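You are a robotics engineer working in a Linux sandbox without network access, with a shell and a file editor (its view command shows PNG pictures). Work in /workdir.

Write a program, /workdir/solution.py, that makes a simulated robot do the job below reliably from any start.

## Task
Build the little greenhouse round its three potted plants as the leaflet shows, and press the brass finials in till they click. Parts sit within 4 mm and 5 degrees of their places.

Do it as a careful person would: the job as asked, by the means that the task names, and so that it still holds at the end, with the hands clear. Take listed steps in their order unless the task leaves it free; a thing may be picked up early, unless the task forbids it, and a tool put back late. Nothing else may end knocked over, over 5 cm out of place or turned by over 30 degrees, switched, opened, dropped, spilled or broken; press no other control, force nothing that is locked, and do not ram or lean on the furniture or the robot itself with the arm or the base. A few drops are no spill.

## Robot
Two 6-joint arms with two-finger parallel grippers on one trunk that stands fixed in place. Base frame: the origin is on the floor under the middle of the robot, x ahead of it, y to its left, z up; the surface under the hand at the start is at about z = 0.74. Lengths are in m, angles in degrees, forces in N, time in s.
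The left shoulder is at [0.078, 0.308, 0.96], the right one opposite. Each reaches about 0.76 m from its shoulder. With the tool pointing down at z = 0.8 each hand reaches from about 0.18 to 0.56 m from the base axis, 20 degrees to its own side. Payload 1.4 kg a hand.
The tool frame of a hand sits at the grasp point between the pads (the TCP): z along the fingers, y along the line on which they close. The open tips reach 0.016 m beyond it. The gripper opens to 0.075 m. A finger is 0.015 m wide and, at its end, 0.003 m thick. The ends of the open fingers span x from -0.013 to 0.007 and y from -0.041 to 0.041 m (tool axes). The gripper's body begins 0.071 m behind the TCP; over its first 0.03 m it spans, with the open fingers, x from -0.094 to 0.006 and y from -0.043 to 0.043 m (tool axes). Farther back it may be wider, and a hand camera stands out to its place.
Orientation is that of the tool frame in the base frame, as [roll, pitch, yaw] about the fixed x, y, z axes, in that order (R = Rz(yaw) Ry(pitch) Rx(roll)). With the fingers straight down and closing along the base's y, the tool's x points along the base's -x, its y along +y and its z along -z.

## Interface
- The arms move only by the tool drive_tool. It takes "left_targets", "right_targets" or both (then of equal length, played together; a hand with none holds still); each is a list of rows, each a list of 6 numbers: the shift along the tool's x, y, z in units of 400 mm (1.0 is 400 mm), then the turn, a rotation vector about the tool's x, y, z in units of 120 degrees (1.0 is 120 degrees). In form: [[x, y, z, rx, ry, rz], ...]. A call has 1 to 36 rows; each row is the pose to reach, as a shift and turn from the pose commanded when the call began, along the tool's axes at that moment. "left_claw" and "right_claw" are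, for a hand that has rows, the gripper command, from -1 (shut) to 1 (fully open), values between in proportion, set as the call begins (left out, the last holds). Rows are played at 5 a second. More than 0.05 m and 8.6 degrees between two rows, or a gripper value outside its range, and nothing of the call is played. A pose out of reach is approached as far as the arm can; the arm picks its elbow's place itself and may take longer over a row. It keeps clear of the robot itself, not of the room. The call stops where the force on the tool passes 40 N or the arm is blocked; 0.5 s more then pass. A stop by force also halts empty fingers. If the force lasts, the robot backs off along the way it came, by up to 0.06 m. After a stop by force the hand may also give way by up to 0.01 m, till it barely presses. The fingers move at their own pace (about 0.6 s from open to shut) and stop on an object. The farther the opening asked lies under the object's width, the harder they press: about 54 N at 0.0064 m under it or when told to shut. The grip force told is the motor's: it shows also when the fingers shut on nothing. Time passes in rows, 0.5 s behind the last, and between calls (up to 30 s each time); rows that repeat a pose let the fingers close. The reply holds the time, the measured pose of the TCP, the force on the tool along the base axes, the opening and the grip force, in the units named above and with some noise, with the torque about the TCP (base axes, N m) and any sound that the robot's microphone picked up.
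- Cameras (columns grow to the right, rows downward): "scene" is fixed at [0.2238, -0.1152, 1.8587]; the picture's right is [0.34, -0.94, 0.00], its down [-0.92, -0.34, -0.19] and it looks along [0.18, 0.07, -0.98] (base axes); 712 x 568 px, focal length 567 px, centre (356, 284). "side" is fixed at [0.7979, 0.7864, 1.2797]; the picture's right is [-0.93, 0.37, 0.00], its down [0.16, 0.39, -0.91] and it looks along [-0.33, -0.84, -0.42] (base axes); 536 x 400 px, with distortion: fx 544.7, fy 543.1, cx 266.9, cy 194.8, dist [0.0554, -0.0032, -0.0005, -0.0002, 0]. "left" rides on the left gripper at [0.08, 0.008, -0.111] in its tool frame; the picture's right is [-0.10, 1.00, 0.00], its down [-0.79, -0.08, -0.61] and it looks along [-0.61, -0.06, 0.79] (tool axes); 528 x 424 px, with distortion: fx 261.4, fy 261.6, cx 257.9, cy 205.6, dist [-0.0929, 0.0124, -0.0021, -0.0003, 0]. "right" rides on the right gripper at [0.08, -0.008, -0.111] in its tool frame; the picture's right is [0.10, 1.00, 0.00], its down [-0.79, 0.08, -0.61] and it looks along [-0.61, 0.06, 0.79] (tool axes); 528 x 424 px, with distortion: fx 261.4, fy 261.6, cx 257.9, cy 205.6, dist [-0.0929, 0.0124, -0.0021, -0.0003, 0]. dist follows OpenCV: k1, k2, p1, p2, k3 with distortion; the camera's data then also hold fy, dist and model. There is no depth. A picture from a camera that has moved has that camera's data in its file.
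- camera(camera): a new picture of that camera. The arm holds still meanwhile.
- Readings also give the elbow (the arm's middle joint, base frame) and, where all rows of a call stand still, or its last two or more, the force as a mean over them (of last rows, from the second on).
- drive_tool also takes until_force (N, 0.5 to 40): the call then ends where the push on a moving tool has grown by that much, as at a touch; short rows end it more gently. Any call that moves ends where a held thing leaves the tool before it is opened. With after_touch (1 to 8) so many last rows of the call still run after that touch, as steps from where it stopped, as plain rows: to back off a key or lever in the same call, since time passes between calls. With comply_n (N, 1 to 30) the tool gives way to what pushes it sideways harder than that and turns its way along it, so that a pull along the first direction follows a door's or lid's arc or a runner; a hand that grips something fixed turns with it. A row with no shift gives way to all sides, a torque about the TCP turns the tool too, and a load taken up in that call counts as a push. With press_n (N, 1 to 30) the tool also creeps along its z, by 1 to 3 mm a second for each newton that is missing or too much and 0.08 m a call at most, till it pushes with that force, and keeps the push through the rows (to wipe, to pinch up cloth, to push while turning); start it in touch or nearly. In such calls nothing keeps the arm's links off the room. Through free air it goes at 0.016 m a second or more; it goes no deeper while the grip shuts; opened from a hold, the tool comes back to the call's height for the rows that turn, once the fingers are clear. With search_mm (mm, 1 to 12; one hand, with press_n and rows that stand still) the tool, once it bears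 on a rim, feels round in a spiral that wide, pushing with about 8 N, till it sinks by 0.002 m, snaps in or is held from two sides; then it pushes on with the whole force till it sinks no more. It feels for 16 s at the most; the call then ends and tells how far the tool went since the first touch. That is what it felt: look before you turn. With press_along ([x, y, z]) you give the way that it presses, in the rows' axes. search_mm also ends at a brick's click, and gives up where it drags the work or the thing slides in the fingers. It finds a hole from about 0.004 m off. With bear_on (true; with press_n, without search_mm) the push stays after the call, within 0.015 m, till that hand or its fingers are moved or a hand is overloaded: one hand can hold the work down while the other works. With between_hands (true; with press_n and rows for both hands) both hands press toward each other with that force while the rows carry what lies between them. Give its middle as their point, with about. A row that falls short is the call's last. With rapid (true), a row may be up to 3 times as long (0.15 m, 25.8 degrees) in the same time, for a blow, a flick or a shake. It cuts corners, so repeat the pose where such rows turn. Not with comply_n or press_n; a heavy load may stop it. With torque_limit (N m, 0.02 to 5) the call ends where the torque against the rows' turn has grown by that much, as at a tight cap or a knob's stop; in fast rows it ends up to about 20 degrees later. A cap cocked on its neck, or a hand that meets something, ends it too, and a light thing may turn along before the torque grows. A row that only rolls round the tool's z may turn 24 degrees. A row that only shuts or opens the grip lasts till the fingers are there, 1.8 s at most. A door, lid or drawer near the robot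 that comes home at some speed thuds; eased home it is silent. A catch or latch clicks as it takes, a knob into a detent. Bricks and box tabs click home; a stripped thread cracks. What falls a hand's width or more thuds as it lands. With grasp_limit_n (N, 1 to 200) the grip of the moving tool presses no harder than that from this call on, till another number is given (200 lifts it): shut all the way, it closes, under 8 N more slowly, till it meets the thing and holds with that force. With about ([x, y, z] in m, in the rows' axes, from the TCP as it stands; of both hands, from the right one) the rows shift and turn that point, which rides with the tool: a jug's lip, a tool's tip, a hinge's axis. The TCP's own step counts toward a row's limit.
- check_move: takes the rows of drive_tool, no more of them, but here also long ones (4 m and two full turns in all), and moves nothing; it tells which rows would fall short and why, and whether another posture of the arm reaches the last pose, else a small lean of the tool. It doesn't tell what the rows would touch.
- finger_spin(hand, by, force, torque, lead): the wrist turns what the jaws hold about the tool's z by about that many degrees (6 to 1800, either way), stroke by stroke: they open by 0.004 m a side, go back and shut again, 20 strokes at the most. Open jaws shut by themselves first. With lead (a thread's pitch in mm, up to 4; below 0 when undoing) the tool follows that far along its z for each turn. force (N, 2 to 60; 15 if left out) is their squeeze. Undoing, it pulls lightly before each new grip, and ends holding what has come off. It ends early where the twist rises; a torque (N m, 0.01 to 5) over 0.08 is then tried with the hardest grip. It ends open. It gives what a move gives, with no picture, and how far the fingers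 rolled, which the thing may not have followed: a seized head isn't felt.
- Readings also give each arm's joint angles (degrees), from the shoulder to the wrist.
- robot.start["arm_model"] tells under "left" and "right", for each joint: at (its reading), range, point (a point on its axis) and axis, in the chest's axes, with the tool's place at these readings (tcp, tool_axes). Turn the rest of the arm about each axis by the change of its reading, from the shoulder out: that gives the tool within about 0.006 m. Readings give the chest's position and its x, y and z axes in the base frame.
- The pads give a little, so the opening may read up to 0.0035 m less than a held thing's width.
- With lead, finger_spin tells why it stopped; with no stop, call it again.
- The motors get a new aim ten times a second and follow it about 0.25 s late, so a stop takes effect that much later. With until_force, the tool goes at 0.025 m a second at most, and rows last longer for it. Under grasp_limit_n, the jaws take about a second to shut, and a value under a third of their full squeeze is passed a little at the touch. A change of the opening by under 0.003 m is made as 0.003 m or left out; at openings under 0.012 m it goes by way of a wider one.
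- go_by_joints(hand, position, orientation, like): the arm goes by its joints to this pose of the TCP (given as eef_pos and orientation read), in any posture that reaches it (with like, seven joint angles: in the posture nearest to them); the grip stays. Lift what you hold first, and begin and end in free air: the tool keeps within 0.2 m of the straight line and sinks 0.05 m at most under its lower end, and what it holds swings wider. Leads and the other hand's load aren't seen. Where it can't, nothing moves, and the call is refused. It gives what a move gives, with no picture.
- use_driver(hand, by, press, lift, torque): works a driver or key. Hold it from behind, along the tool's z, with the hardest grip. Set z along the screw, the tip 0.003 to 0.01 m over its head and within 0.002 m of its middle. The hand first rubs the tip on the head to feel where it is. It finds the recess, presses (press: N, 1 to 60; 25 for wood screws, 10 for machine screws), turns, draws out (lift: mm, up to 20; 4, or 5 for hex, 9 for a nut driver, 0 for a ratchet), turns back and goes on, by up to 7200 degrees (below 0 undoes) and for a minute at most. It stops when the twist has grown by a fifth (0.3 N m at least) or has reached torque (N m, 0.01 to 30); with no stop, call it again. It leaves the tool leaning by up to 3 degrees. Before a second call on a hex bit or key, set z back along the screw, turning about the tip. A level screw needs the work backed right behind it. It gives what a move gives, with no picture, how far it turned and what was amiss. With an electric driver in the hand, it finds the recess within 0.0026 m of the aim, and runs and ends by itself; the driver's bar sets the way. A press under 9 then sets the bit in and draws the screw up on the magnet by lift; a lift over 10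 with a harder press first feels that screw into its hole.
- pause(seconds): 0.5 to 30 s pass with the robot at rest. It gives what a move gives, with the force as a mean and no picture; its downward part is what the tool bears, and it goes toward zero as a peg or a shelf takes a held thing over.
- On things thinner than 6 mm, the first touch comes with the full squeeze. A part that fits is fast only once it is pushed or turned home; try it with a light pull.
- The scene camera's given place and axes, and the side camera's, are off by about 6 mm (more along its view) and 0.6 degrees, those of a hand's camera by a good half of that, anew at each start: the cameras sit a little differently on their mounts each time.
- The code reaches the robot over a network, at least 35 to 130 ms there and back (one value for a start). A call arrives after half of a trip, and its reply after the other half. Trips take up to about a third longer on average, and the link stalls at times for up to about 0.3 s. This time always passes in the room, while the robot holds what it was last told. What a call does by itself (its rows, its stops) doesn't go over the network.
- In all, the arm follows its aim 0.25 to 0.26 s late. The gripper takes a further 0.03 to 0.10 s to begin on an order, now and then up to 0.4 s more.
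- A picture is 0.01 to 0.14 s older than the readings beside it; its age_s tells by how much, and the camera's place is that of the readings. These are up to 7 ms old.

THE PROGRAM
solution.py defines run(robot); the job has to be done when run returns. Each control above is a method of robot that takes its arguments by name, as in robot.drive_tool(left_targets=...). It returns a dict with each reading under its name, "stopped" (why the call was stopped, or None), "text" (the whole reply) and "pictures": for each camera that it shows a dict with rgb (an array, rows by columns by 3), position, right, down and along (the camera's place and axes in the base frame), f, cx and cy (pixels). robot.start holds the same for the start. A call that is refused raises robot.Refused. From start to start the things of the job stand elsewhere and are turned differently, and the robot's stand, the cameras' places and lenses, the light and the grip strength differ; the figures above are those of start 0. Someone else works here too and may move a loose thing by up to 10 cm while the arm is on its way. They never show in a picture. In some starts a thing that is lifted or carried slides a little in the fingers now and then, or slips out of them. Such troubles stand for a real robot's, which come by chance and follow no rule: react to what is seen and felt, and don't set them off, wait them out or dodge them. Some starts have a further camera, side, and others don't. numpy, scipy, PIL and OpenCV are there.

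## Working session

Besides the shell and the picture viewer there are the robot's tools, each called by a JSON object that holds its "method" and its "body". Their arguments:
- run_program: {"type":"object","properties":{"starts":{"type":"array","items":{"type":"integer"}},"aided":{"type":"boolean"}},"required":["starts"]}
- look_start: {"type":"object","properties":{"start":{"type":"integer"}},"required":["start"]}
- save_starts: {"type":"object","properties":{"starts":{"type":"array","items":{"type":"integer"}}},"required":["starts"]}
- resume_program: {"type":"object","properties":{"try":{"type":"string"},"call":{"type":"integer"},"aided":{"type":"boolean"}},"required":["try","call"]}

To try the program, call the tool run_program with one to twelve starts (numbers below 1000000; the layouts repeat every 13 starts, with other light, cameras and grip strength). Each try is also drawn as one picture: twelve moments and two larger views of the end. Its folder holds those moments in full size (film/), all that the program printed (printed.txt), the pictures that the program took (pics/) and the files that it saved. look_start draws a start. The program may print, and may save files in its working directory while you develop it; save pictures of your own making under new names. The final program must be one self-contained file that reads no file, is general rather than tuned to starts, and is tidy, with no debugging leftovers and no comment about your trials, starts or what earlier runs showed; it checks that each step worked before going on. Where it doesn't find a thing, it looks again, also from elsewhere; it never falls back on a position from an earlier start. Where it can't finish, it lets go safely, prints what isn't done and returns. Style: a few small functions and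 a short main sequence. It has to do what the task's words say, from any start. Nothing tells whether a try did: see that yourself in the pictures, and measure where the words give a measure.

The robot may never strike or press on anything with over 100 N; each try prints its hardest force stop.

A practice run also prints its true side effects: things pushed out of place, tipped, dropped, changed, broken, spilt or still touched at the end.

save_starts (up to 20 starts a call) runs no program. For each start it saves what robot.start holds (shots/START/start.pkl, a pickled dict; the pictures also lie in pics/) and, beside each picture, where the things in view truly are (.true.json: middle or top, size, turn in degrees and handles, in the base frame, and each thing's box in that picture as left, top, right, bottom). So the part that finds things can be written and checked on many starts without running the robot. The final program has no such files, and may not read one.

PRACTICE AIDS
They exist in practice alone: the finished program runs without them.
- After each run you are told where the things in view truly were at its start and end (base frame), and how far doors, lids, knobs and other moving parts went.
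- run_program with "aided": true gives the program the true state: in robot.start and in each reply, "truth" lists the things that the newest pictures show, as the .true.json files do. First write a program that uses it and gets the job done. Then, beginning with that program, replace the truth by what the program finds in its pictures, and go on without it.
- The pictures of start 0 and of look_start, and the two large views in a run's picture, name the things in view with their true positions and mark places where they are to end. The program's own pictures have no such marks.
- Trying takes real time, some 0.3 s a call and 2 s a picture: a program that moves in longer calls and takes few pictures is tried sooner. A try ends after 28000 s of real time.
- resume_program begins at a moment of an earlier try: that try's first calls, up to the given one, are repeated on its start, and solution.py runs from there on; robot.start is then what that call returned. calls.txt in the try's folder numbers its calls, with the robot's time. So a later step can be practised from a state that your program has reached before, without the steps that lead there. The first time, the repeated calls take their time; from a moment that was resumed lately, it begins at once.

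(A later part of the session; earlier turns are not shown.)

```bash
cd /workdir && cat src/g_find.py src/h_work.py
```

```text
# ---------------------------------------------------------------- finding the kit and its loose parts

def camera_pose(picture):
    return pose(picture["position"], np.array([picture["right"], picture["down"], picture["along"]]).T)


def level_grid(low, high, height, grain):
    x, y = np.meshgrid(*(np.arange(a, b + grain / 2, grain) for a, b in zip(low, high)), indexing="ij")
    return np.stack([x, y, np.full(x.shape, height)], -1)


def from_above(bodies, reach, grain):
    """The height and material of some bodies, seen from straight above on a square grid."""
    half = np.ceil(reach / grain) * grain
    grid = level_grid((-half, -half), (half, half), 0.0, grain)
    depth, material, _ = cast(bodies, 20 * Z, unit(grid.reshape(-1, 3) - 20 * Z))
    return 20 - depth.reshape(grid.shape[:2]), material.reshape(grid.shape[:2])


def scene_view(shop):
    return View(shop.robot.camera(camera="scene")["pictures"]["scene"], shop.overhead)


def find_kit(shop, picture):
    """Place the mat, and the scene camera with it. False if the picture does not bear it out."""
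    shop.overhead = Body("scene camera")
    shop.overhead.put(None, camera_pose(picture), doubt((6, 6, 10), 0.6))
    view, grid = View(picture, shop.overhead), level_grid((-0.1, -0.9), (1.2, 0.9), MAT_TOP, 0.004)
    tone = sample(view.tones, view.project(grid))
    green = np.clip((-0.12 - tone[..., 1]) / 0.1, 0, 1).astype(np.float32)
    found = []
    for yaw in range(-12, 13, 3):
        shop.mat.put(None, pose(R=turn(Z, yaw)))
        material = from_above([shop.mat, shop.base], 0.48, 0.004)[1]
        mat = (material == MATERIAL["mat"]).astype(np.float32)
        score = cv2.filter2D(green, -1, 2 * mat - cv2.dilate(mat, np.ones((35, 35))), borderType=cv2.BORDER_CONSTANT)
        found.append((score.max(), yaw, grid.reshape(-1, 3)[score.argmax()]))
    _, yaw, middle = max(found, key=lambda f: f[0])
    shop.mat.put(None, pose(middle, turn(Z, yaw)), doubt((15, 15, 0.3), (0.02, 0.02, 3)))
    shop.parts = [Part(name, shop.mat, pose(place), doubt(0.8, 0.8)) for name, place in RACKED]
    for reaches in ((6.0, 4.0), (3.0, 2.0)):
        lines = outlines([view], [shop.mat, shop.base] + shop.parts, shop.everything())
        fine_fit([shop.mat, shop.overhead], lines, reaches)
    return support([o for o in lines if o.body is shop.base]) > 0.4


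def lying(shape, x, y, R):
    """The pose of a part that lies in this attitude with its middle over a point, and the doubt about it."""
    corners = (shape.corners - shape.middle) @ R.T + (x, y, 0)
    under = corners[corners[:, 2] < corners[:, 2].min() + 0.002]
    inside = [(mm(180, 400) - np.abs(p[..., :2] - mm(-35, 0))).min(-1) for p in (np.array([x, y]), under)]
    height, unsure = (0, 0.5) if inside[0] > 0.003 else (-TABLE_DEPTH, 0.5) if inside[1].max() < -0.003 else (-TABLE_DEPTH / 2, 4)
    axes = np.kron(np.eye(2), R.T)
    spread = doubt((3, 3, unsure), (2 * unsure, 2 * unsure, np.degrees(0.005 / norm(shape.high - shape.low))))
    return pose((x, y, height - corners[:, 2].min()), R) @ pose(-shape.middle), axes @ spread @ axes.T


def evidence(shop, view, grid, materials):
    """For some materials, how much more the picture looks like them than like the bare mat or table, from 0 to 1."""
    origin, points = view.eye.pose[:3, 3], apply(shop.mat.pose, grid)
    uv = view.project(points)
    coarse = points[::2, ::2]
    behind = cast(shop.everything(), origin, unit(coarse.reshape(-1, 3) - origin))[1].reshape(coarse.shape[:2])
    behind = np.kron(behind, np.ones((2, 2), int))[:len(grid), :grid.shape[1]]
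    behind[~view.inside(uv) | (apply(inv(view.eye.pose), points)[..., 2] < 0)] = MATERIAL["clutter"]
    tone = sample(view.tones, uv)
    mat, table = behind == MATERIAL["mat"], np.isin(behind, (MATERIAL["table"], MATERIAL["unknown"]))
    usual = [np.median(tone[ground], 0) if ground.sum() > 200 else TONES[MATERIAL[name]]
             for ground, name in ((mat, "mat"), (behind == MATERIAL["table"], "table"))]
    near = [cv2.dilate(ground.astype(np.uint8), np.ones((5, 5))) > 0 for ground in (mat, table)]
    bare = np.min([np.where(n, norm(tone - colour), 9) for n, colour in zip(near, usual)], 0)
    free = cv2.erode((mat | table).astype(np.uint8), np.ones((2, 2)))
    tone = tone - usual[0] + TONES[MATERIAL["mat"]]
    return {m: (free * bare / (bare + norm(tone - TONES[m]) + 0.03)).astype(np.float32) for m in materials}


def candidates(shop, view, name, R, count):
    """The places where a part in this attitude looks most likely from above, as (score, x, y, attitude)."""
    kind, grain = KINDS[name], 0.002
    reach = norm(kind.shape.high - kind.shape.middle) + 0.008
    height, material = from_above([Body(name, kind.shape, None, lying(kind.shape, 0, 0, R)[0])], reach, grain / 2)
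    there = np.isfinite(height).astype(np.uint8)
    ring = cv2.dilate(there, np.ones((13, 13))) - cv2.dilate(there, np.ones((5, 5)))
    sizes = {m: np.sqrt(np.sum(material == m)) for m in np.unique(material[there > 0])}
    stencils = {m: 4 * ((material == m) / size ** 2 - ring / ring.sum()) * size / sum(sizes.values()) for m, size in sizes.items()}
    grid = level_grid(mm(-300, -460), mm(260, 560), np.median(height[there > 0]) - 0.008 * (name in POTS), grain)
    likely = evidence(shop, view, grid, sizes)
    yaws = np.arange(0, 360 / len(kind.turns) if R[2, 2] > 0.99 else 360, np.degrees(0.004 / reach))
    scores = np.zeros((len(yaws),) + grid.shape[:2], np.float32)
    for (i, yaw), m in itertools.product(enumerate(yaws), sizes):
        spin = cv2.getRotationMatrix2D((len(there) // 2,) * 2, yaw, 1)
        stencil = cv2.warpAffine(cv2.GaussianBlur(stencils[m], (3, 3), 0), spin, there.shape)[::2, ::2]
        scores[i] += cv2.filter2D(likely[m], -1, stencil, borderType=cv2.BORDER_CONSTANT)
    best, yaw, found = scores.max(0), yaws[scores.argmax(0)], []
    best[shop.room.shape.distance(grid.reshape(-1, 3) * (1, 1, 0)).reshape(best.shape) < 0] = 0
    for _ in range(count):
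        i = np.unravel_index(best.argmax(), best.shape)
        found.append((best[i], *grid[i][:2], turn(Z, yaw[i]) @ R))
        best[norm(grid - grid[i]) < 0.015] = 0
    return found


def sightings(shop, view, name):
    """Parts of this name that may be lying about in a view, each with its merit."""
    found, kind = [], KINDS[name]
    for R in kind.rests:
        for score, x, y, attitude in candidates(shop, view, name, R, 5):
            part = Part(name, shop.mat, *lying(kind.shape, x, y, attitude))
            lines = outlines([view], [part], shop.everything() + [part], 2)
            if lines and all(norm(part.middle() - place) > 0.012 for place in shop.mirages):
                fine_fit([part], lines, (2.5, 2.0))
                part.put(shop.mat, part.local, part.doubt)
                others = [body for body in shop.standing() if body is not shop.room]
                if clearance(carried(pose(0.005 * Z) @ part.pose, kind.balls)[None], others)[0] > -0.005:
                    found.append((score * (0.4 + support(lines)), part))
    return found


def search(shop, view, names, least=0.15):
    """Add to the known parts those of these names that a view shows, the plainest first."""
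    names = list(names)
    while names:
        rivals = set(names) & set(POTS) if names[0] in POTS else names[:1]
        merit, part = max([s for name in sorted(rivals) for s in sightings(shop, view, name)], key=lambda s: s[0], default=(0, None))
        if merit > least:
            shop.parts.append(part)
        names.remove(part.name if merit > least else names[0])


def fit_mount(shop, arm):
    """Find how a hand's camera sits from where it sees the fingers."""
    shots = []
    for opening in (OPEN, 0.02):
        arm.grip(opening)
        shots.append((shop.view(arm), hand_bodies(arm.opening)))
    for _, (palm, *_) in shots:
        palm.put(None, arm.body.pose)
    arm.eye.put(arm.body, MOUNTS[arm.hand], doubt(2.5, 0.25))
    for reaches in ((7.0, 4.0), (3.0, 2.0)):
        fine_fit([arm.eye], [o for view, hand in shots for o in outlines([view], hand[1:], hand)], reaches)


def get_bearings(shop, arm):
    """Learn an arm's errors by looking at the kit from a few sides."""
    for i, middle in enumerate([mm(-20, 60 * SIDE[arm.hand], 20), mm(-90, 200, 20), mm(-40, 0, 20)]):
        shop.watch(arm, apply(shop.mat.pose, middle + mm((-90, -120, 0), (90, 120, 0), (-90, 120, 0), (90, -120, 0))), near=0.3 - 0.03 * i)
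        if i == 0:
            fit_mount(shop, arm)
        shop.look([arm])
    shop.park(arm)


def survey(shop):
    for arm in shop.arms:
        arm.sync()
        arm.follow(arm.paced(np.array([arm.q, shop.resting(arm)])))
    if not any(find_kit(shop, shop.robot.camera(camera="scene")["pictures"]["scene"]) for _ in range(3)):
        raise Trouble("the kit is not in sight")
    search(shop, scene_view(shop), LOOSE)
    for arm in shop.arms:
        get_bearings(shop, arm)


def spare(shop, name):
    return [p for p in shop.parts if p.name == name and p.home is None]


def hunt(shop, name):
    """Look for a missing part: from overhead with the arms out of the way, then with the hand cameras over the mat."""
    for arm in shop.arms:
        shop.park(arm)
    search(shop, scene_view(shop), [name])
    for y, x in itertools.product((300, 130, -40, -200, -340), (-170, 10)):
        arm = shop.arms[y < 0]
        if not spare(shop, name) and shop.watch(arm, apply(shop.mat.pose, mm(x, y, 0) + np.c_[90 * SQUARE, np.zeros(4)] / 1000), near=0.24, steep=0.95):
            shop.look([arm])
            search(shop, shop.view(arm), [name], 0.25)
    if not spare(shop, name):
        shop.mirages.clear()
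        raise Trouble(f"no {name} is in sight")


# ---------------------------------------------------------------- taking, passing and setting parts

TIPS, HOVER = mm((0, 0, 10)), 0.007


def raised(T, height):
    return pose(height * Z) @ T


def held_grip(arm):
    return Grips(inv(arm.held.local)[None], np.array([arm.held.width]), np.zeros(1))


def attach(arm, part, grip):
    """Hang a part on the hand that has shut on it. The pads centre it and turn it square."""
    slip = twist_of(inv(arm.body.pose) @ part.pose @ grip.poses[0]) * (1, 0, 1, 0, 1, 0)
    part.put(arm.body, nudge(slip) @ inv(grip.poses[0]), doubt(1.2, 1.5))
    arm.held, part.width, part.home = part, grip.widths[0], None


def detach(shop, arm):
    part, arm.held = arm.held, None
    part.put(shop.mat, inv(shop.mat.pose) @ part.pose, doubt(1.5, 2))
    return part


def forget(shop, part):
    shop.parts.remove(part)
    for arm in shop.arms:
        arm.held = None if arm.held is part else arm.held


def check_hold(shop, arm):
    if arm.opening < arm.held.width - 0.005:
        name = arm.held.name
        forget(shop, arm.held)
        raise Trouble(f"the {name} has slipped out")


def reach_round(shop, arm, part, grip, way, eyes):
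    """Bring the open fingers round a part, looking again at each stage."""
    for distance in (STANDOFF, 0.012, 0.0):
        before = part.pose
        for _ in range(2):
            T = pose(distance * way) @ part.pose @ grip.taken()[0]
            if arm.room(arm.ik(T)) < 0 or not arm.line(T):
                raise Trouble(f"cannot get at the {part.name}")
            if distance == 0:
                return arm.settle(T, TIPS, (0.0012, 0.0018, 0.035))
            shop.look(eyes, part)
            if norm(arm.misses(pose(distance * way) @ part.pose @ grip.taken()[0], TIPS))[0] < 0.004:
                break


def take(shop, part, arm, grip, way):
    """Pick a part up. False if it turns out to lie so differently that the grip has to be chosen anew."""
    opening, before = grip.opening()[0], part.pose
    starts = arm.ik(pose(np.array([[0.03], [0.015], [0]]) * unit(way + Z) + STANDOFF * way) @ part.pose @ grip.taken()[0])
    gaps = np.where(arm.room(starts) > 2, shop.gaps(arm, starts, opening, shop.standing()), -1)
    shop.go(arm, starts[np.minimum(gaps, 0.015).argmax()], opening)
    if not (shop.look([arm], part) or shop.look([arm], part)):
        shop.mirages.append(part.middle())
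        forget(shop, part)
        raise Trouble(f"the {part.name} is not where it was seen")
    if norm(apply(part.pose, part.kind.feet) - apply(before, part.kind.feet)).max() > 0.008:
        return False
    reach_round(shop, arm, part, grip, way, [arm])
    arm.grip(0.0, 8 if grip.skews[0] else 200)
    attach(arm, part, grip)
    arm.line(raised(arm.body.pose, 0.032), 0.008)
    if grip.skews[0]:
        arm.grip(0.0)
    check_hold(shop, arm)
    return True


def let_go(shop, arm):
    """Open the fingers and draw them off by the way with the most room."""
    arm.relax()
    opening = min(arm.held.width + 0.011, OPEN)
    arm.grip(opening)
    part, T = detach(shop, arm), arm.body.pose
    ways = np.array([unit(k * Z - (1 - k) * T[:3, 2] + 1e-6) for k in (0.5, 0.75, 0.25, 1, 0)])
    q = arm.ik(pose(ways[:, None] * STANDOFF * np.array([0.2, 0.45, 0.7, 1])[:, None]) @ T)
    gaps = shop.gaps(arm, q, opening, shop.obstacles(arm))
    way = ways[(gaps.min(1) + 0.1 * gaps.mean(1) + 0.002 * np.minimum(arm.room(q).min(1) - 2, 0)).argmax()]
    arm.line(pose(STANDOFF * way) @ T, 0.007)
    return part


def fitting_pose(shop, part, goal, depth, height):
    """The pose of a part at some height over its goal on the base, moved as the parts that take it are moved from their places."""
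    mates = [p for p in shop.parts if p.home is not None and p.name not in POTS]
    feet, shifts = apply(raised(goal, height), part.kind.feet), []
    for foot, entry in zip(feet, apply(raised(goal, depth), part.kind.feet)):
        gaps = [m.shape.distance(apply(inv(m.home), entry))[0] for m in mates]
        mate = mates[np.argmin(gaps)] if min(gaps, default=1) < 0.012 else None
        shifts.append(apply(mate.local @ inv(mate.home), foot)[0] - foot if mate else 0 * foot)
    middle, shifts = feet.mean(0), np.array(shifts)
    levers = np.cross(np.eye(3), (feet - middle)[:, None]).transpose(0, 2, 1).reshape(-1, 3)
    tilt = np.linalg.solve(levers.T @ levers + 1e-4 * np.eye(3), levers.T @ shifts.ravel())
    return shop.base.pose @ pose(middle + shifts.mean(0), rot(tilt)) @ pose(-middle) @ raised(goal, height)


def press(arm):
    """Push straight down, harder each time, till it clicks."""
    sounds = len(arm.shop.heard)
    for force in (6, 11, 16, 21, 26, 31):
        if not arm.push(-force * Z) or "click" in " ".join(arm.shop.heard[sounds:]):
            break
    return "click" in " ".join(arm.shop.heard[sounds:])


def sink(arm, T, feet, within, efforts=range(5)):
    """Lower the held part to a tool pose; where it catches, bear on it a little more and work it round."""
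    for k in efforts:
        path = arm.straight(raised(T, -0.001 - 0.002 * k), 0.002 if norm(arm.misses(T, feet)).max() < 0.02 else 0.007)
        if k:
            J = np.linalg.inv(jacobian(arm.hand, path[-1])[:3, :3])
            ring = (turn(Z, np.arange(0, 720, 45)) @ X) * np.r_[np.linspace(0.4, 1, 8), np.linspace(1, 0, 8)][:, None] * 0.0007 * k
            path = np.vstack([path, path[-1] + np.c_[ring @ J.T, np.zeros((len(ring), 3))]])
        arm.follow(path, free=False)
        if arm.misses(T, feet)[:, 2].min() > -within:
            return True
    return False


def enter(shop, arm, eyes, tool, depth, bite):
    """Line the held part up over its opening and dip it in by so much; where it meets the rim, lift it and try anew."""
    part = arm.held
    within = (part.kind.leeway, 0.003, 0.022)
    for attempt in range(7):
        guess = pose(min(attempt // 2, 1) * shop.random.normal(size=3) * (0.0006, 0.0006, 0))
        for looks in range(4):
            if not shop.look(eyes, part) and not shop.look(eyes, part):
                raise Trouble(f"the {part.name} does not show in the hand")
            feet, T = apply(part.local, part.kind.feet), arm.over(guess @ tool(depth), HOVER)
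            if worst(arm.amiss(T, feet, within)[0]) < 1.3:
                break
            near = norm(arm.misses(T, feet)).max() < 0.005
            if arm.settle(T, feet, within) and near:
                break
        T = tool(depth - bite)
        for more in (0, 0.002, 0.004):
            arm.dip(more - arm.misses(T, feet)[:, 2].min())
            if arm.misses(T, feet)[:, 2].min() > -bite / 2:
                return True
        if sink(arm, T, feet, bite / 2, (1, 2)):
            return True
        arm.line(arm.over(tool(depth), HOVER + 0.002), 0.004, free=False)
        part.doubt, shop.base.doubt = part.doubt + doubt(0.7, 1.5), shop.base.doubt + sliding(1.5)
    return False


def set_in_place(shop, arm, plan, goal, drop):
    """Line the held part up over its place under both cameras, lower it in and let go. True if it then sits right."""
    part, other, depth = arm.held, shop.other(arm), plan.depth
    feet = lambda: apply(part.local, part.kind.feet)
    tool = lambda height: fitting_pose(shop, part, goal, depth, height) @ inv(part.local)
    shop.go(arm, arm.ik(tool(depth + 0.015)))
    check_hold(shop, arm)
    points = np.vstack([apply(raised(goal, depth + h), part.kind.feet) for h in (0, 0.012)] + [apply(raised(goal, depth), part.shape.middle)])
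    ghosts = arm.bodies + [b for h in (0, depth / 2) for b in arm.ghost(tool(h))] + arm.ghost(tool(0) @ pose(-STANDOFF * Z))
    eyes = [arm] + [other] * shop.watch(other, apply(shop.base.pose, points), ghosts, along=arm.body.pose[:3, 1])
    part.doubt = part.doubt + doubt(1.5, 2.5)
    if not (enter(shop, arm, eyes, tool, depth, min(depth, 0.005)) and sink(arm, tool(drop), feet(), 0.0012)):
        part.doubt, shop.base.doubt = part.doubt + doubt(1.5, 2.5), shop.base.doubt + sliding(3)
        shop.look(eyes, part)
        if arm.misses(tool(drop), feet())[:, 2].min() < -0.0025:
            arm.line(tool(depth + 0.015), 0.006, free=False)
            shop.base.doubt = shop.base.doubt + sliding(3)
            raise Trouble(f"the {part.name} does not go in")
    if part.name == "finial":
        press(arm)
    let_go(shop, arm)
    part.put(shop.base, inv(shop.base.pose) @ fitting_pose(shop, part, goal, depth, 0), doubt(1.5, 1.5))
    shop.base.doubt = shop.base.doubt + sliding(1.5)
    if not shop.look(eyes, part):
        forget(shop, part)
        raise Trouble(f"the {part.name} is not at its place")
    corners = part.shape.corners
    if norm(apply(part.local, corners) - apply(goal, corners)).max() < 0.004:
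        part.home = goal
    return part.home is not None


def set_down(shop, arm, spot):
    """Lay the held part on a free spot of the mat."""
    part = arm.held
    shop.go(arm, arm.ik(raised(spot, 0.025) @ inv(part.local)))
    shop.look([arm], part)
    check_hold(shop, arm)
    T, middle = spot @ inv(part.local), apply(part.local, part.shape.middle)
    arm.line(raised(T, 0.004))
    sink(arm, T, middle, 0.001, (0,))
    let_go(shop, arm)
    part.put(shop.mat, *lying(part.shape, *apply(part.local, part.shape.middle)[0, :2], (inv(shop.mat.pose) @ spot)[:3, :3]))


def hand_over(shop, arm, plan, grip):
    """Pass the held part to the other hand."""
    part, other = arm.held, shop.other(arm)
    meetings = plan.meetings(arm, 3000)
    takes = meetings @ part.local @ grip.poses[0]
    poses = [(arm, meetings), (arm, meetings @ pose(-0.05 * Z)), (other, takes), (other, takes @ pose(-0.05 * Z))]
    costs = -np.minimum(np.min([a.room(a.ik(T)) for a, T in poses], 0), 25) + 6 * norm(arm.ik(meetings) - arm.q)
    if part.name in POTS:
        costs += 1000 * ((meetings @ part.local)[:, 2, 2] < 0.97)
    for i in np.argsort(costs)[:60]:
        q = [a.ik(T[i]) for a, T in poses]
        if min(a.room(j) for (a, _), j in zip(poses, q)) > 4 and shop.gaps(arm, np.array(q[:2]), arm.opening, shop.standing()).min() > 0.025 \
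                and shop.gaps(other, np.array(q[2:]), 0.03, shop.standing()).min() > 0.025 \
                and shop.gaps(other, np.array(q[2:]), 0.03, arm.ghost(meetings[i])).min() > 0.008:
            break
    else:
        raise Trouble("the hands find no place to meet")
    shop.go(arm, q[0])
    check_hold(shop, arm)
    shop.go(other, q[3], grip.opening()[0])
    part.doubt = part.doubt + doubt(1.5, 2.5)
    if not (shop.look([other, arm], part) or shop.look([other, arm], part)):
        raise Trouble(f"the {part.name} does not show in the hand")
    reach_round(shop, other, part, grip, -takes[i, :3, 2], [other, arm])
    other.grip(0.0)
    if other.opening < grip.widths[0] - 0.005:
        other.line(other.body.pose @ pose(-0.05 * Z), opening=grip.opening()[0])
        raise Trouble(f"the {other.hand} hand has missed the {part.name}")
    opening, arm.held = part.width + 0.016, None
    attach(other, part, grip)
    arm.grip(min(opening, OPEN))
    arm.line(arm.body.pose @ pose(-0.05 * Z))
    shop.park(arm)


def choose(shop, name, place, depth):
    """The spare part of a name that is easiest to bring to a place: its plan, and the arm, grip and way to take it with."""
    if not spare(shop, name):
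        hunt(shop, name)
    plans = [Plan(shop, part, place, depth) for part in spare(shop, name)]
    cost, plan, *first = min((plan.first_grip() for plan in plans), key=lambda f: f[0])
    if not np.isfinite(cost):
        raise Trouble(f"no grip on the {name} leads to its place")
    return plan, first


def fit(shop, name, place, depth):
    """Do one step of the leaflet, trying again after whatever goes wrong. True if the part sits."""
    for _ in range(16):
        arm = next((a for a in shop.arms if a.held), None)
        try:
            if arm is None:
                plan, first = choose(shop, name, place, depth)
                take(shop, plan.part, *first)
                continue
            _, what, how = plan.onward(arm, held_grip(arm))[0]
            if what == "pass":
                hand_over(shop, arm, plan, how)
            elif what == "park":
                set_down(shop, arm, how)
            elif what is None:
                raise Trouble(f"this grip on the {name} leads nowhere")
            elif set_in_place(shop, arm, plan, *how):
                return True
        except Trouble as trouble:
            print(f"Trying again: {trouble}.")
    return False
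```

```bash
cd /workdir && cat dev/harness.py dev/pl.sh dev/sub.py dev/cfg.json; ls dev; ls runs/018_start1 | head -150 | tr '\n' ' '
```

```text
# ---- development harness
import pickle, time, os, traceback, json
np.set_printoptions(precision=1, suppress=True, linewidth=200)
CFG = json.load(open('/workdir/dev/cfg.json'))
class Rec:
    def __init__(s, robot): s.r, s.n, s.start, s.t, s.log, s.Refused = robot, 0, robot.start, 0, [], robot.Refused
    def __getattr__(s, name):
        def f(**k):
            r = getattr(s.r, name)(**k); s.n += 1; s.t = r.get('time', s.t)
            if name == 'camera': s.last = r
            else:
                s.log.append((s.n, name, k, {a: b for a, b in r.items() if a != 'pictures'}))
                if r['stopped'] or 'sound' in r['text'].lower() or 'click' in r['text'] or 'thud' in r['text']: say('  REPLY', r['stopped'], [l for l in r['text'].split('\n') if 'sound' in l.lower() or 'click' in l or 'thud' in l])
            return r
        return f
def say(*a): print(f'[{REC.n}]', *a, flush=True)
def snapshot(shop):
    par = lambda p: 'mat' if p.parent is shop.mat else 'base' if p.parent is shop.base else [a.body for a in shop.arms].index(p.parent)
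    return pickle.dumps(dict(n=REC.n if REC else 0, mat=shop.mat.local, base=(shop.base.local, shop.base.doubt), strains=[a.strain for a in shop.arms], over=shop.overhead.local, mirages=shop.mirages, random=shop.random,
        parts=[(p.name, par(p), {k: v for k, v in vars(p).items() if k not in ('parent', 'shape', 'kind')}) for p in shop.parts],
        arms=[(a.errors.mean, a.errors.cov, a.eye.local, a.lag, a.reading, a.aim, a.opening) for a in shop.arms]))
def restore(shop, blob):
    d = pickle.loads(blob); shop.mat.put(None, d['mat']); shop.overhead = Body('scene', None, None, d['over']); shop.mirages = d['mirages']; shop.random = d['random']; shop.parts = []
    for a, (m, c, e, lag, a.reading, a.aim, a.opening) in zip(shop.arms, d['arms']):
        a.errors.mean[:] = m; a.errors.cov = c; a.eye.put(a.body, e); a.lag = lag; a.held = None; a.update()
    for n, par, v in d['parts']:
        if v['home'] is not None: par = 'base'
        p = Part(n, getattr(shop, par) if par in ('mat', 'base') else shop.arms[par].body, np.eye(4), None); vars(p).update(v); shop.parts.append(p)
        if par not in ('mat', 'base'): shop.arms[par].held = p
    if 'base' in d:
        shop.base.put(shop.mat, *d['base'])
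        for a, a.strain in zip(shop.arms, d['strains']): a.update()
    return d['n']
def overlay(view, bodies, scene, s=2):
    im = cv2.resize(np.clip(view.raw[..., ::-1], 0, 255).astype(np.uint8), None, fx=s, fy=s, interpolation=cv2.INTER_CUBIC)
    for o in outlines([view], bodies, scene, 4):
        for u in o.pixels(): cv2.circle(im, tuple(((u + .5) * s * 16 - 8).astype(int)), 8, (255, 0, 255), -1, cv2.LINE_AA, 4)
    return im
U = np.array([1000] * 3 + [57.3] * 3)
def based(T0, T1): return np.r_[T1[:3, 3] - T0[:3, 3], rotvec(T1 @ inv(T0))] * U
REC = None
def instrument():
    look0, view0 = Shop.look, Shop.view
    def view(self, arm):
        v = view0(self, arm); v.pic = REC.last['pictures'][arm.hand]; v.raw = v.pic['rgb']; self.views.append(v); return v
    def look(self, arms, wanted=None):
        self.views = []; blob = snapshot(self); A = [a.body.pose for a in arms]; P = wanted.local if wanted else None; B = self.base.local
        ok = look0(self, arms, wanted); sc = self.everything()
        say('  look', *[f'{a.hand[0]}{"LOST" * v.lost} {based(T, a.body.pose)}' for a, T, v in zip(arms, A, self.views)], f'{wanted.name} {wanted.shown:.2f} {twist_of(inv(P) @ wanted.local) * U} sd {np.sqrt(np.diag(wanted.doubt)) * U}' if wanted else '', *(['BASE', twist_of(self.base.local)[[0, 1, 5]] * U[[0, 1, 5]]] if norm(based(B, self.base.local)) > 0.5 else []))
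        if CFG.get('pics', 1):
            pickle.dump((blob, [a.hand for a in arms], self.parts.index(wanted) if wanted else None, [{**v.pic, 'rgb': cv2.imencode('.png', v.raw)[1]} for v in self.views]), open(f'look{REC.n:04d}.pkl', 'wb'))
            cv2.imwrite(f'look{REC.n:04d}.jpg', np.hstack([overlay(v, [self.mat, self.base] + self.parts, sc)[:600] for v in self.views]))
        return ok
    Shop.look, Shop.view = look, view
    def wrap(name, note):
        f0 = globals()[name]
        def f(*a, **k):
            if note: say(name, note(*a))
            return f0(*a, **k)
        globals()[name] = f
    tilt = lambda T: np.degrees(np.arccos(np.clip(-T[2, 2], -1, 1))).round()
    wrap('take', lambda shop, part, arm, grip, way: (part.name, arm.hand, 'at', part.local[:3, 3] * 1000, 'tilt', tilt(part.pose @ grip.poses[0]), 'skew', grip.skews[0], grip.poses[0, :3, 3] * 1000))
    wrap('set_in_place', lambda shop, arm, plan, goal, drop: (arm.hand, 'opening', round(arm.opening * 1000, 1), 'tilt', tilt(goal @ inv(arm.held.local)), 'drop', drop))
    wrap('hand_over', lambda shop, arm, plan, grip: arm.hand); wrap('set_down', lambda shop, arm, spot: (arm.hand, spot[:3, 3] * 1000))
    sink0, settle0 = sink, Arm.settle
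    def sink1(arm, T, feet, *a):
        n = REC.n; ok = sink0(arm, T, feet, *a); say('  sink', ok, REC.n - n, (arm.misses(T, feet) * 1000).round(1).tolist(), 'F', arm.force); return ok
    def settle1(arm, T, feet, *a):
        n = REC.n; ok = settle0(arm, T, feet, *a); say('  settle', ok, REC.n - n, (arm.misses(T, feet).mean(0) * 1000), based(arm.body.pose, T)[3:], 'n %.1f' % worst(arm.amiss(T, feet, a[0])[0]), 'bend %.0f' % (np.degrees(arm.q[2]) + 76)); return ok
    dip0, push0 = Arm.dip, Arm.push
    def dip(arm, d):
        T = arm.body.pose; ok = dip0(arm, d); say('  dip %.1f' % (d * 1000), based(T, arm.body.pose)[:3], 'F', arm.force); return ok
    def push(arm, f, *a):
        T = arm.body.pose; ok = push0(arm, f, *a); say('  push', f, based(T, arm.body.pose), 'F', arm.force, 'op %.1f' % (arm.opening * 1000)); return ok
    Arm.dip, Arm.push = dip, push; globals().update(settle0=settle0, dip0=dip0)
    globals()['sink'] = sink1; Arm.settle = settle1
def run(robot):
    global REC
    REC = Rec(robot); instrument(); shop = Shop(REC); shop.views = []; t0 = time.time()
    try:
        if CFG.get('resume'): REC.n = restore(shop, open(CFG['resume'], 'rb').read())
        else:
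            survey(shop)
            for a in shop.arms: say(a.hand, 'offsets', np.degrees(a.errors.offset(a.reading)), 'stand', a.errors.mean[:6] * U, 'lag', np.degrees(a.lag).ravel())
        first = sum(p.home is not None for p in shop.parts)
        if CFG.get('extra'): globals().update(locals()); exec(open(CFG['extra']).read(), globals()); return
        for i, (name, place, depth) in list(enumerate(STEPS))[first:CFG.get('until', 99)]:
            open(f'step{i:02d}_{REC.n}.pkl', 'wb').write(snapshot(shop)); say(f'=== {i} {name} t={REC.t:.0f} real={time.time() - t0:.0f}')
            if not fit(shop, name, place, depth / 1000): say('FAILED'); break
            p = [p for p in shop.parts if p.home is not None and norm(p.home[:3, 3] - place[:3, 3]) < 1e-4][0]; say('DONE', name, based(p.home, p.local))
        else: open(f'step{i + 1:02d}_{REC.n}.pkl', 'wb').write(snapshot(shop))
    except Exception: traceback.print_exc(file=__import__('sys').stdout)
    finally: pickle.dump(REC.log, open('log.pkl', 'wb'))
#!/bin/bash
# compact log: pl.sh RUN FROM TO
awk -v a=$2 -v b=$3 '{ if (match($0,/^\[[0-9]+\]/)) n=substr($0,2,RLENGTH-2)+0; if (n>=a && n<=b) print }' /workdir/runs/$1*/printed.txt | sed -E 's/np\.(float64|int64)\(([^)]*)\)/\2/g; s/array//g; s/ +/ /g; s/\[ /[/g; s/ \]/]/g; s/-0\. /0 /g; s/0\. /0 /g; s/-?0\.\]/0]/g; s/ sd \[.*\]( BASE|$)/\1/; s/(look [lr]) \[([^ ]+ [^ ]+ [^ ]+) [^]]*\]/\1 [\2]/; s/\] ([lr]) \[([^ ]+ [^ ]+ [^ ]+) [^]]*\]/] \1 [\2]/' | cut -c1-200
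def sub(p,*pairs):
    s=open(p).read()
    for a,b in zip(pairs[::2],pairs[1::2]):
        assert a in s,(p,a)
        s=s.replace(a,b)
    open(p,'w').write(s)
def between(p,a,b,new):
    s=open(p).read(); i=s.index(a); j=s.index(b,i) if b else len(s)
    open(p,'w').write(s[:i]+new+s[j:])
{"resume":"/workdir/runs/010_start1/step04_206.pkl","until":11}
b1.py
b2.py
build.py
bundle1.pkl
c1.py
c2.py
c3.pkl
c3.py
c4.py
c5.py
cfg.json
d1.py
d2.py
d3.py
devarm.py
e1.py
e2.py
e3.py
e4.py
e5.py
e6.py
f1.py
found0.pkl
found1.pkl
found10.pkl
found11.pkl
found2.pkl
found3.pkl
found4.pkl
found5.pkl
found6.pkl
found7.pkl
found8.pkl
found9.pkl
g1.py
g2.py
g3.py
g4.py
g5.py
harness.py
j1.py
j2.py
kin.py
m1.py
o1.py
o2.py
o3.py
off.py
pl.sh
poses1.pkl
pshapes.py
sub.py
t1.py
view.py
vis.py
x1.py
x2.py
x3.py
x4.py
x5.py
calls.txt film film.png log.pkl look0208.jpg look0208.pkl look0210.jpg look0210.pkl look0212.jpg look0212.pkl look0220.jpg look0220.pkl look0228.jpg look0228.pkl look0248.jpg look0248.pkl look0250.jpg look0250.pkl look0252.jpg look0252.pkl look0254.jpg look0254.pkl look0262.jpg look0262.pkl look0271.jpg look0271.pkl look0279.jpg look0279.pkl look0281.jpg look0281.pkl look0283.jpg look0283.pkl look0285.jpg look0285.pkl look0287.jpg look0287.pkl look0298.jpg look0298.pkl look0309.jpg look0309.pkl look0311.jpg look0311.pkl look0313.jpg look0313.pkl look0315.jpg look0315.pkl look0317.jpg look0317.pkl look0328.jpg look0328.pkl look0343.jpg look0343.pkl look0356.jpg look0356.pkl look0358.jpg look0358.pkl look0360.jpg look0360.pkl look0362.jpg look0362.pkl look0371.jpg look0371.pkl look0376.jpg look0376.pkl look0387.jpg look0387.pkl look0391.jpg look0391.pkl look0401.jpg look0401.pkl look0409.jpg look0409.pkl look0414.jpg look0414.pkl look0418.jpg look0418.pkl look0428.jpg look0428.pkl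 look0432.jpg look0432.pkl look0436.jpg look0436.pkl look0449.jpg look0449.pkl look0454.jpg look0454.pkl look0456.jpg look0456.pkl look0458.jpg look0458.pkl look0460.jpg look0460.pkl look0470.jpg look0470.pkl look0480.jpg look0480.pkl look0490.jpg look0490.pkl look0495.jpg look0495.pkl look0498.jpg look0498.pkl look0499.jpg look0499.pkl look0501.jpg look0501.pkl look0503.jpg look0503.pkl look0505.jpg look0505.pkl look0513.jpg look0513.pkl look0519.jpg look0519.pkl look0529.jpg look0529.pkl pics printed.txt solution.py step04_206.pkl step05_248.pkl step06_279.pkl step07_309.pkl step08_356.pkl step09_454.pkl step10_529.pkl 
```

```bash
cd /workdir && bash dev/pl.sh 018 356 530; tail -30 runs/018_start1/printed.txt | cut -c1-200 | tail -8
```

```text
[356] look l [0.4 1.1 -1.2] r [0.1 0 0.1] wide 0.86 [0.2 0.1 -0.5 0.2 -0.1 0.7]
[356] DONE wide [0.3 0.1 -0.2 0.2 -0.1 0.7]
[356] === 8 wide t=554 real=176
[356] take ('wide', 'left', 'at', ([109.9, 225. , 0.1]), 'tilt', 30.0, 'skew', -4, ([0 , 4. , 94.9]))
[358] look l [1. 4.8 1.2] wide 0.56 [-0.4 0 -0.1 0 0.4 0]
[360] look l [0.1 -1.2 0.7] wide 0.61 [0 0.1 0.1 0 -0.1 0]
[362] look l [-0.1 0.3 -0.3] wide 0.61 [0.1 0.2 0.1 -0.1 -0.1 0]
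[363] settle True 0 [0.5 0.8 -0.3] [0.1 -0.1 -0.1] n 0.8 bend 38
[366] set_in_place ('left', 'opening', 1.8, 'tilt', 30.0, 'drop', 0.0)
[371] look l [0.5 1.2 -0.1] r [-1.1 1.4 -1.6] wide 0.44 [0.8 0.5 -1.1 -3.9 0.2 -0.1]
[374] settle True 3 [0.1 -0.5 1.9] [0.4 0.4 0] n 0.7 bend 39
[376] look l [0.5 0 -1.] r [-0.3 0.3 -0.6] wide 0.45 [0 0.1 -0.1 0.1 0 0]
[378] settle True 2 [0.2 -0.7 2.2] [0.3 0.3 -0.1] n 0.7 bend 39
[379] dip 10.8 [0.3 -0.3 -6.5] F [-1.9 0.7 0.5]
[380] dip 5.7 [0 -0.1 -4.1] F [-1.9 1.6 -0.9]
[385] sink False 5 [[-5.9, -2.3, -14.7], [-3.4, -2.3, -12.8]] F [1.3 1.1 9.]
[387] look l [1.2 1.8 0.8] r [-0.5 0.5 -0.2] wide 0.45 [-2.4 -5.7 -1.1 1.9 1.1 -1.1]
Trying again: the wide does not go in.
[388] set_in_place ('left', 'opening', 1.8, 'tilt', 28.0, 'drop', 0.0)
[391] look l [0.4 0.3 -1.2] r [-0.2 0.1 0] wide 0.50 [2. -1.3 -0.1 -4.4 -0.9 1.3]
[399] settle True 8 [0.3 -0.1 0.9] [0.6 0.8 0] n 0.8 bend 36
[401] look l [0.4 0.2 0.1] r [-0.2 0.2 -0.2] wide 0.54 [0.1 -0.7 -0.2 -0.2 -0.1 0]
[402] dip 12.7 [0.8 -0.6 -15.5] F [-4. 2.5 -2.5]
[407] sink False 5 [[-4.8, 0.5, -13.3], [-3.6, 0.5, -10.1]] F [-0.4 1.7 5.7]
[409] look l [0.4 0.6 1.3] r [-0.1 0.1 -0.2] wide 0.46 [-3.2 -1.8 -0.7 1.9 1.7 -0.8]
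Trying again: the wide does not go in.
[410] set_in_place ('left', 'opening', 1.8, 'tilt', 25.0, 'drop', 0.0)
[414] look l [0 -0.5 0.2] r [-1.6 0.6 0] wide 0.57 [2.8 -1.5 -2.7 -1.2 -1.4 1.1]
[416] settle True 2 [-0.1 -0.3 -0.3] [0.3 0 0.1] n 0.6 bend 34
[418] look l [0.1 0.7 -0.9] r [-0.1 0.1 0.1] wide 0.46 [0 -0.1 -0.4 -0.2 -0.1 -0.1]
[419] settle True 1 [0.6 -0.4 1.] [0.3 -0.1 0.1] n 0.9 bend 34
[420] dip 12.3 [0.2 -0.4 -7.1] F [-1. -0.1 -0.2]
[421] dip 6.3 [0.2 0 -2.9] F [-2. 1.7 -0.5]
[426] sink False 5 [[-3.5, 2.7, -9.8], [-3.0, 2.8, -6.7]] F [-0.5 -0.3 4.9]
[428] look l [-0.4 0.2 0.7] r [0 0 0] wide 0.43 [-1.9 1.2 0.1 1.2 1.1 -0.4]
Trying again: the wide does not go in.
[429] set_in_place ('left', 'opening', 1.8, 'tilt', 25.0, 'drop', 0.0)
[432] look l [0.4 0.9 -0.3] r [-0.2 -0.1 -0.1] wide 0.58 [1.9 -0.7 -3.4 -0.9 -1.3 0.1]
[434] settle True 2 [-0.1 0.2 0.9] [0 0.1 -0.1] n 0.5 bend 32
[436] look l [0 -0.2 -0.4] r [-0.1 0.1 0] wide 0.47 [0.1 -0.1 -0.3 0 -0.1 0]
[441] settle True 5 [-0.6 0.5 -0.7] [-0.3 0.8 0] n 1.0 bend 32
[442] dip 13.2 [0.6 -0.6 -11.4] F [-3.2 1.8 -1.]
[447] sink False 5 [[-3.3, 2.3, -6.1], [-2.6, 2.4, -3.5]] F [1.9 -2.7 6.4]
[449] look l [-0.5 0.1 0.4] r [-0.1 0 0.1] wide 0.66 [-1.8 1.1 -5.4 1. 0.8 -0.1]
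[454] look l [0.4 0.5 -0.6] r [-0.1 0 0.1] wide 0.61 [0.3 -0.6 -0.5 -0.1 -0.1 -0.3]
[454] DONE wide [0.4 -0.7 0.1 -0.1 -0.1 -0.1]
[454] === 9 narrow t=769 real=406
[454] take ('narrow', 'left', 'at', ([6.1, 225.2, 0]), 'tilt', 45.0, 'skew', 0, ([0 , 5.7, 93.7]))
[456] look l [1. 1.4 0.2] narrow 0.71 [0.1 0.1 -0.1 0 0 0.5]
[458] look l [-0.1 1.1 -0.7] narrow 0.66 [-0.1 0 -0.1 -0.1 0 0]
[460] look l [0 0.3 -0.1] narrow 0.74 [-0.1 0 -0.1 -0.1 0 -0.1]
[463] settle True 2 [0.8 0.6 0.2] [0 -0.5 -0.1] n 0.8 bend 78
[465] set_in_place ('left', 'opening', 2.0, 'tilt', 45.0, 'drop', 0.0)
[470] look l [-1.5 -0.9 -0.6] r [-0.2 -0.2 0.3] narrow 0.76 [0.1 -0.1 0.1 -0.2 -0.3 0]
[478] settle True 8 [0.2 -0.6 -0.4] [-0.6 -0.6 -0.2] n 0.9 bend 17
[480] look l [-0.4 -0.5 -1.3] r [0.1 -0.2 -0.3] narrow 0.78 [-0.1 0 0 0 0 -0.1]
[481] dip 11.2 [-0.5 0.8 -7.4] F [-1. 1.8 1.]
[482] dip 6.2 [-0.8 1. -4.3] F [0.7 -1.4 1.7]
[483] REPLY stopped in row 17 (left hand): the arm was blocked; the commanded pose is now the measured one []
[488] sink False 6 [[-5.3, 6.9, -2.9], [-5.3, 6.9, -1.4]] F [1.5 -4. 1.1]
[490] look l [-2.9 -2.7 -2.] r [-0.3 0.5 -0.4] narrow 0.79 [0.1 4.9 0.8 2.9 0.2 0.5]
[495] look l [1.4 2.4 -0.3] r [-0.2 0 0.2] narrow 0.59 [-2.2 -2.9 -1.9 0.5 -1.7 -0.3]
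[495] take ('narrow', 'right', 'at', ([3.1, -82.4, 19.6]), 'tilt', 14.0, 'skew', 0, ([0 , 2.1, 95.7]))
[498] look r [-1.4 1.3 0.4] narrow 0.31 [0 0 0 0 0 0]
[499] look r [0 -0.1 0] narrow 0.19 [0 0 0 0 0 0]
Trying again: the narrow is not where it was seen.
[499] take ('narrow', 'left', 'at', ([-45.8, 225.3, 0.1]), 'tilt', 45.0, 'skew', 0, ([0 , 5.7, 93.7]))
[501] look l [0.8 1.6 -0.5] narrow 0.75 [0.1 0 0 0 -0.1 0.2]
[503] look l [0.1 0.4 -0.2] narrow 0.69 [-0.1 0 -0.1 -0.1 0.1 0.1]
[505] look l [0.2 0.3 0] narrow 0.70 [-0.1 0 -0.1 -0.1 0 0]
[506] settle True 0 [-0.6 -0.7 0.1] [-0.1 0.1 -0.1] n 0.7 bend 94
[508] set_in_place ('left', 'opening', 2.0, 'tilt', 45.0, 'drop', 0.0)
[513] look l [-0.9 -0.6 -1.] r [0.7 -0.6 0.5] narrow 0.71 [0 -0.8 -0.7 -0.3 0 0.1]
[517] settle True 4 [-0.6 0.3 -2.5] [-0.5 -0.6 -0.3] n 0.8 bend 18
[519] look l [-0.6 -0.6 -0.9] r [0 0 -0.3] narrow 0.68 [-0.1 -0.1 -0.1 0 0 0]
[520] dip 13.7 [0.2 0.2 -11.8] F [0.3 -2.5 1.1]
[524] sink True 4 [[-2.0, 1.2, -0.9], [-2.0, 1.2, -0.4]] F [-0.2 -2. 3.3]
[529] look l [-0.7 0 -1.2] r [-0.1 0.2 0.1] narrow 0.77 [-0.5 -0.6 -0.7 0.3 -0.2 0]
[529] DONE narrow [0.6 -0.9 -0.2 0.2 0.5 0.5]
[529] === 10 narrow t=923 real=537
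Trying again: no grip on the narrow leads to its place.
Trying again: no grip on the narrow leads to its place.
Trying again: no grip on the narrow leads to its place.
Trying again: no grip on the narrow leads to its place.
Trying again: no grip on the narrow leads to its place.
Trying again: no grip on the narrow leads to its place.
Trying again: no grip on the narrow leads to its place.
Trying again: no grip on the narrow leads to its place.
Trying again: no grip on the narrow leads to its place.
Trying again: no grip on the narrow leads to its place.
Trying again: no grip on the narrow leads to its place.
Trying again: no grip on the narrow leads to its place.
Trying again: no grip on the narrow leads to its place.
Trying again: no grip on the narrow leads to its place.
Trying again: no grip on the narrow leads to its place.
Trying again: no grip on the narrow leads to its place.
Trying again: no grip on the narrow leads to its place.
Trying again: no grip on the narrow leads to its place.
Trying again: no grip on the narrow leads to its place.
Trying again: no grip on the narrow leads to its place.
Trying again: no grip on the narrow leads to its place.
Trying again: no grip on the narrow leads to its place.
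Trying again: no grip on the narrow leads to its place.
[532] FAILED
```

View /workdir/runs/018_start1/look0371.jpg

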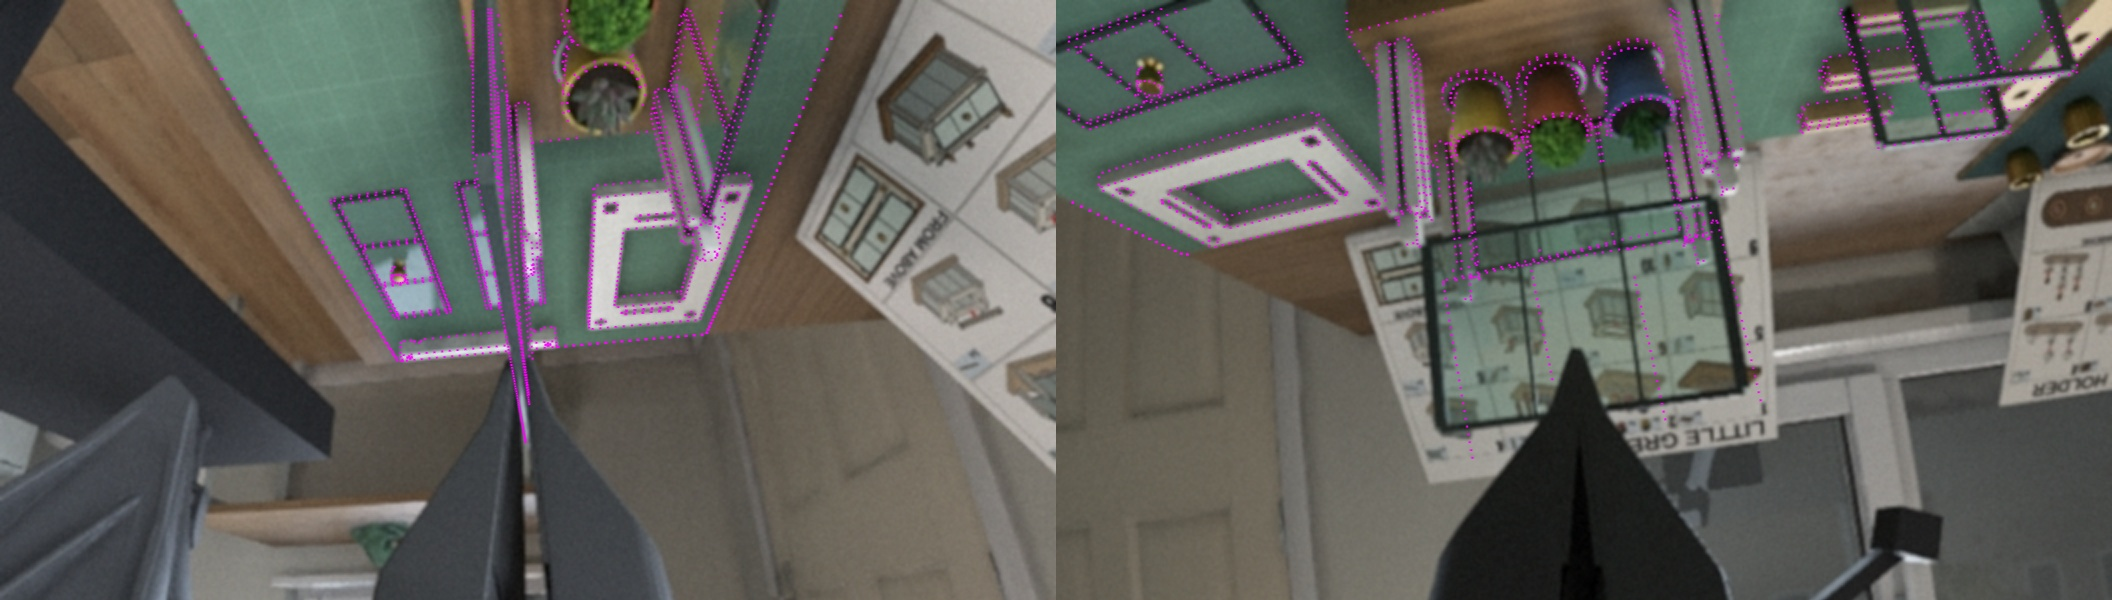

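```bash
cd /workdir && python -c "
import cv2,numpy as np
ims=[cv2.imread(f'runs/018_start1/look{n:04d}.jpg') for n in (387,409,449,454,490,495)]
ims=[cv2.resize(i,None,fx=.7,fy=.7,interpolation=cv2.INTER_AREA) for i in ims]
cv2.imwrite('/tmp/a.jpg',np.vstack(ims[:3])); cv2.imwrite('/tmp/b.jpg',np.vstack(ims[3:]))"
```

```text
(no output)
```

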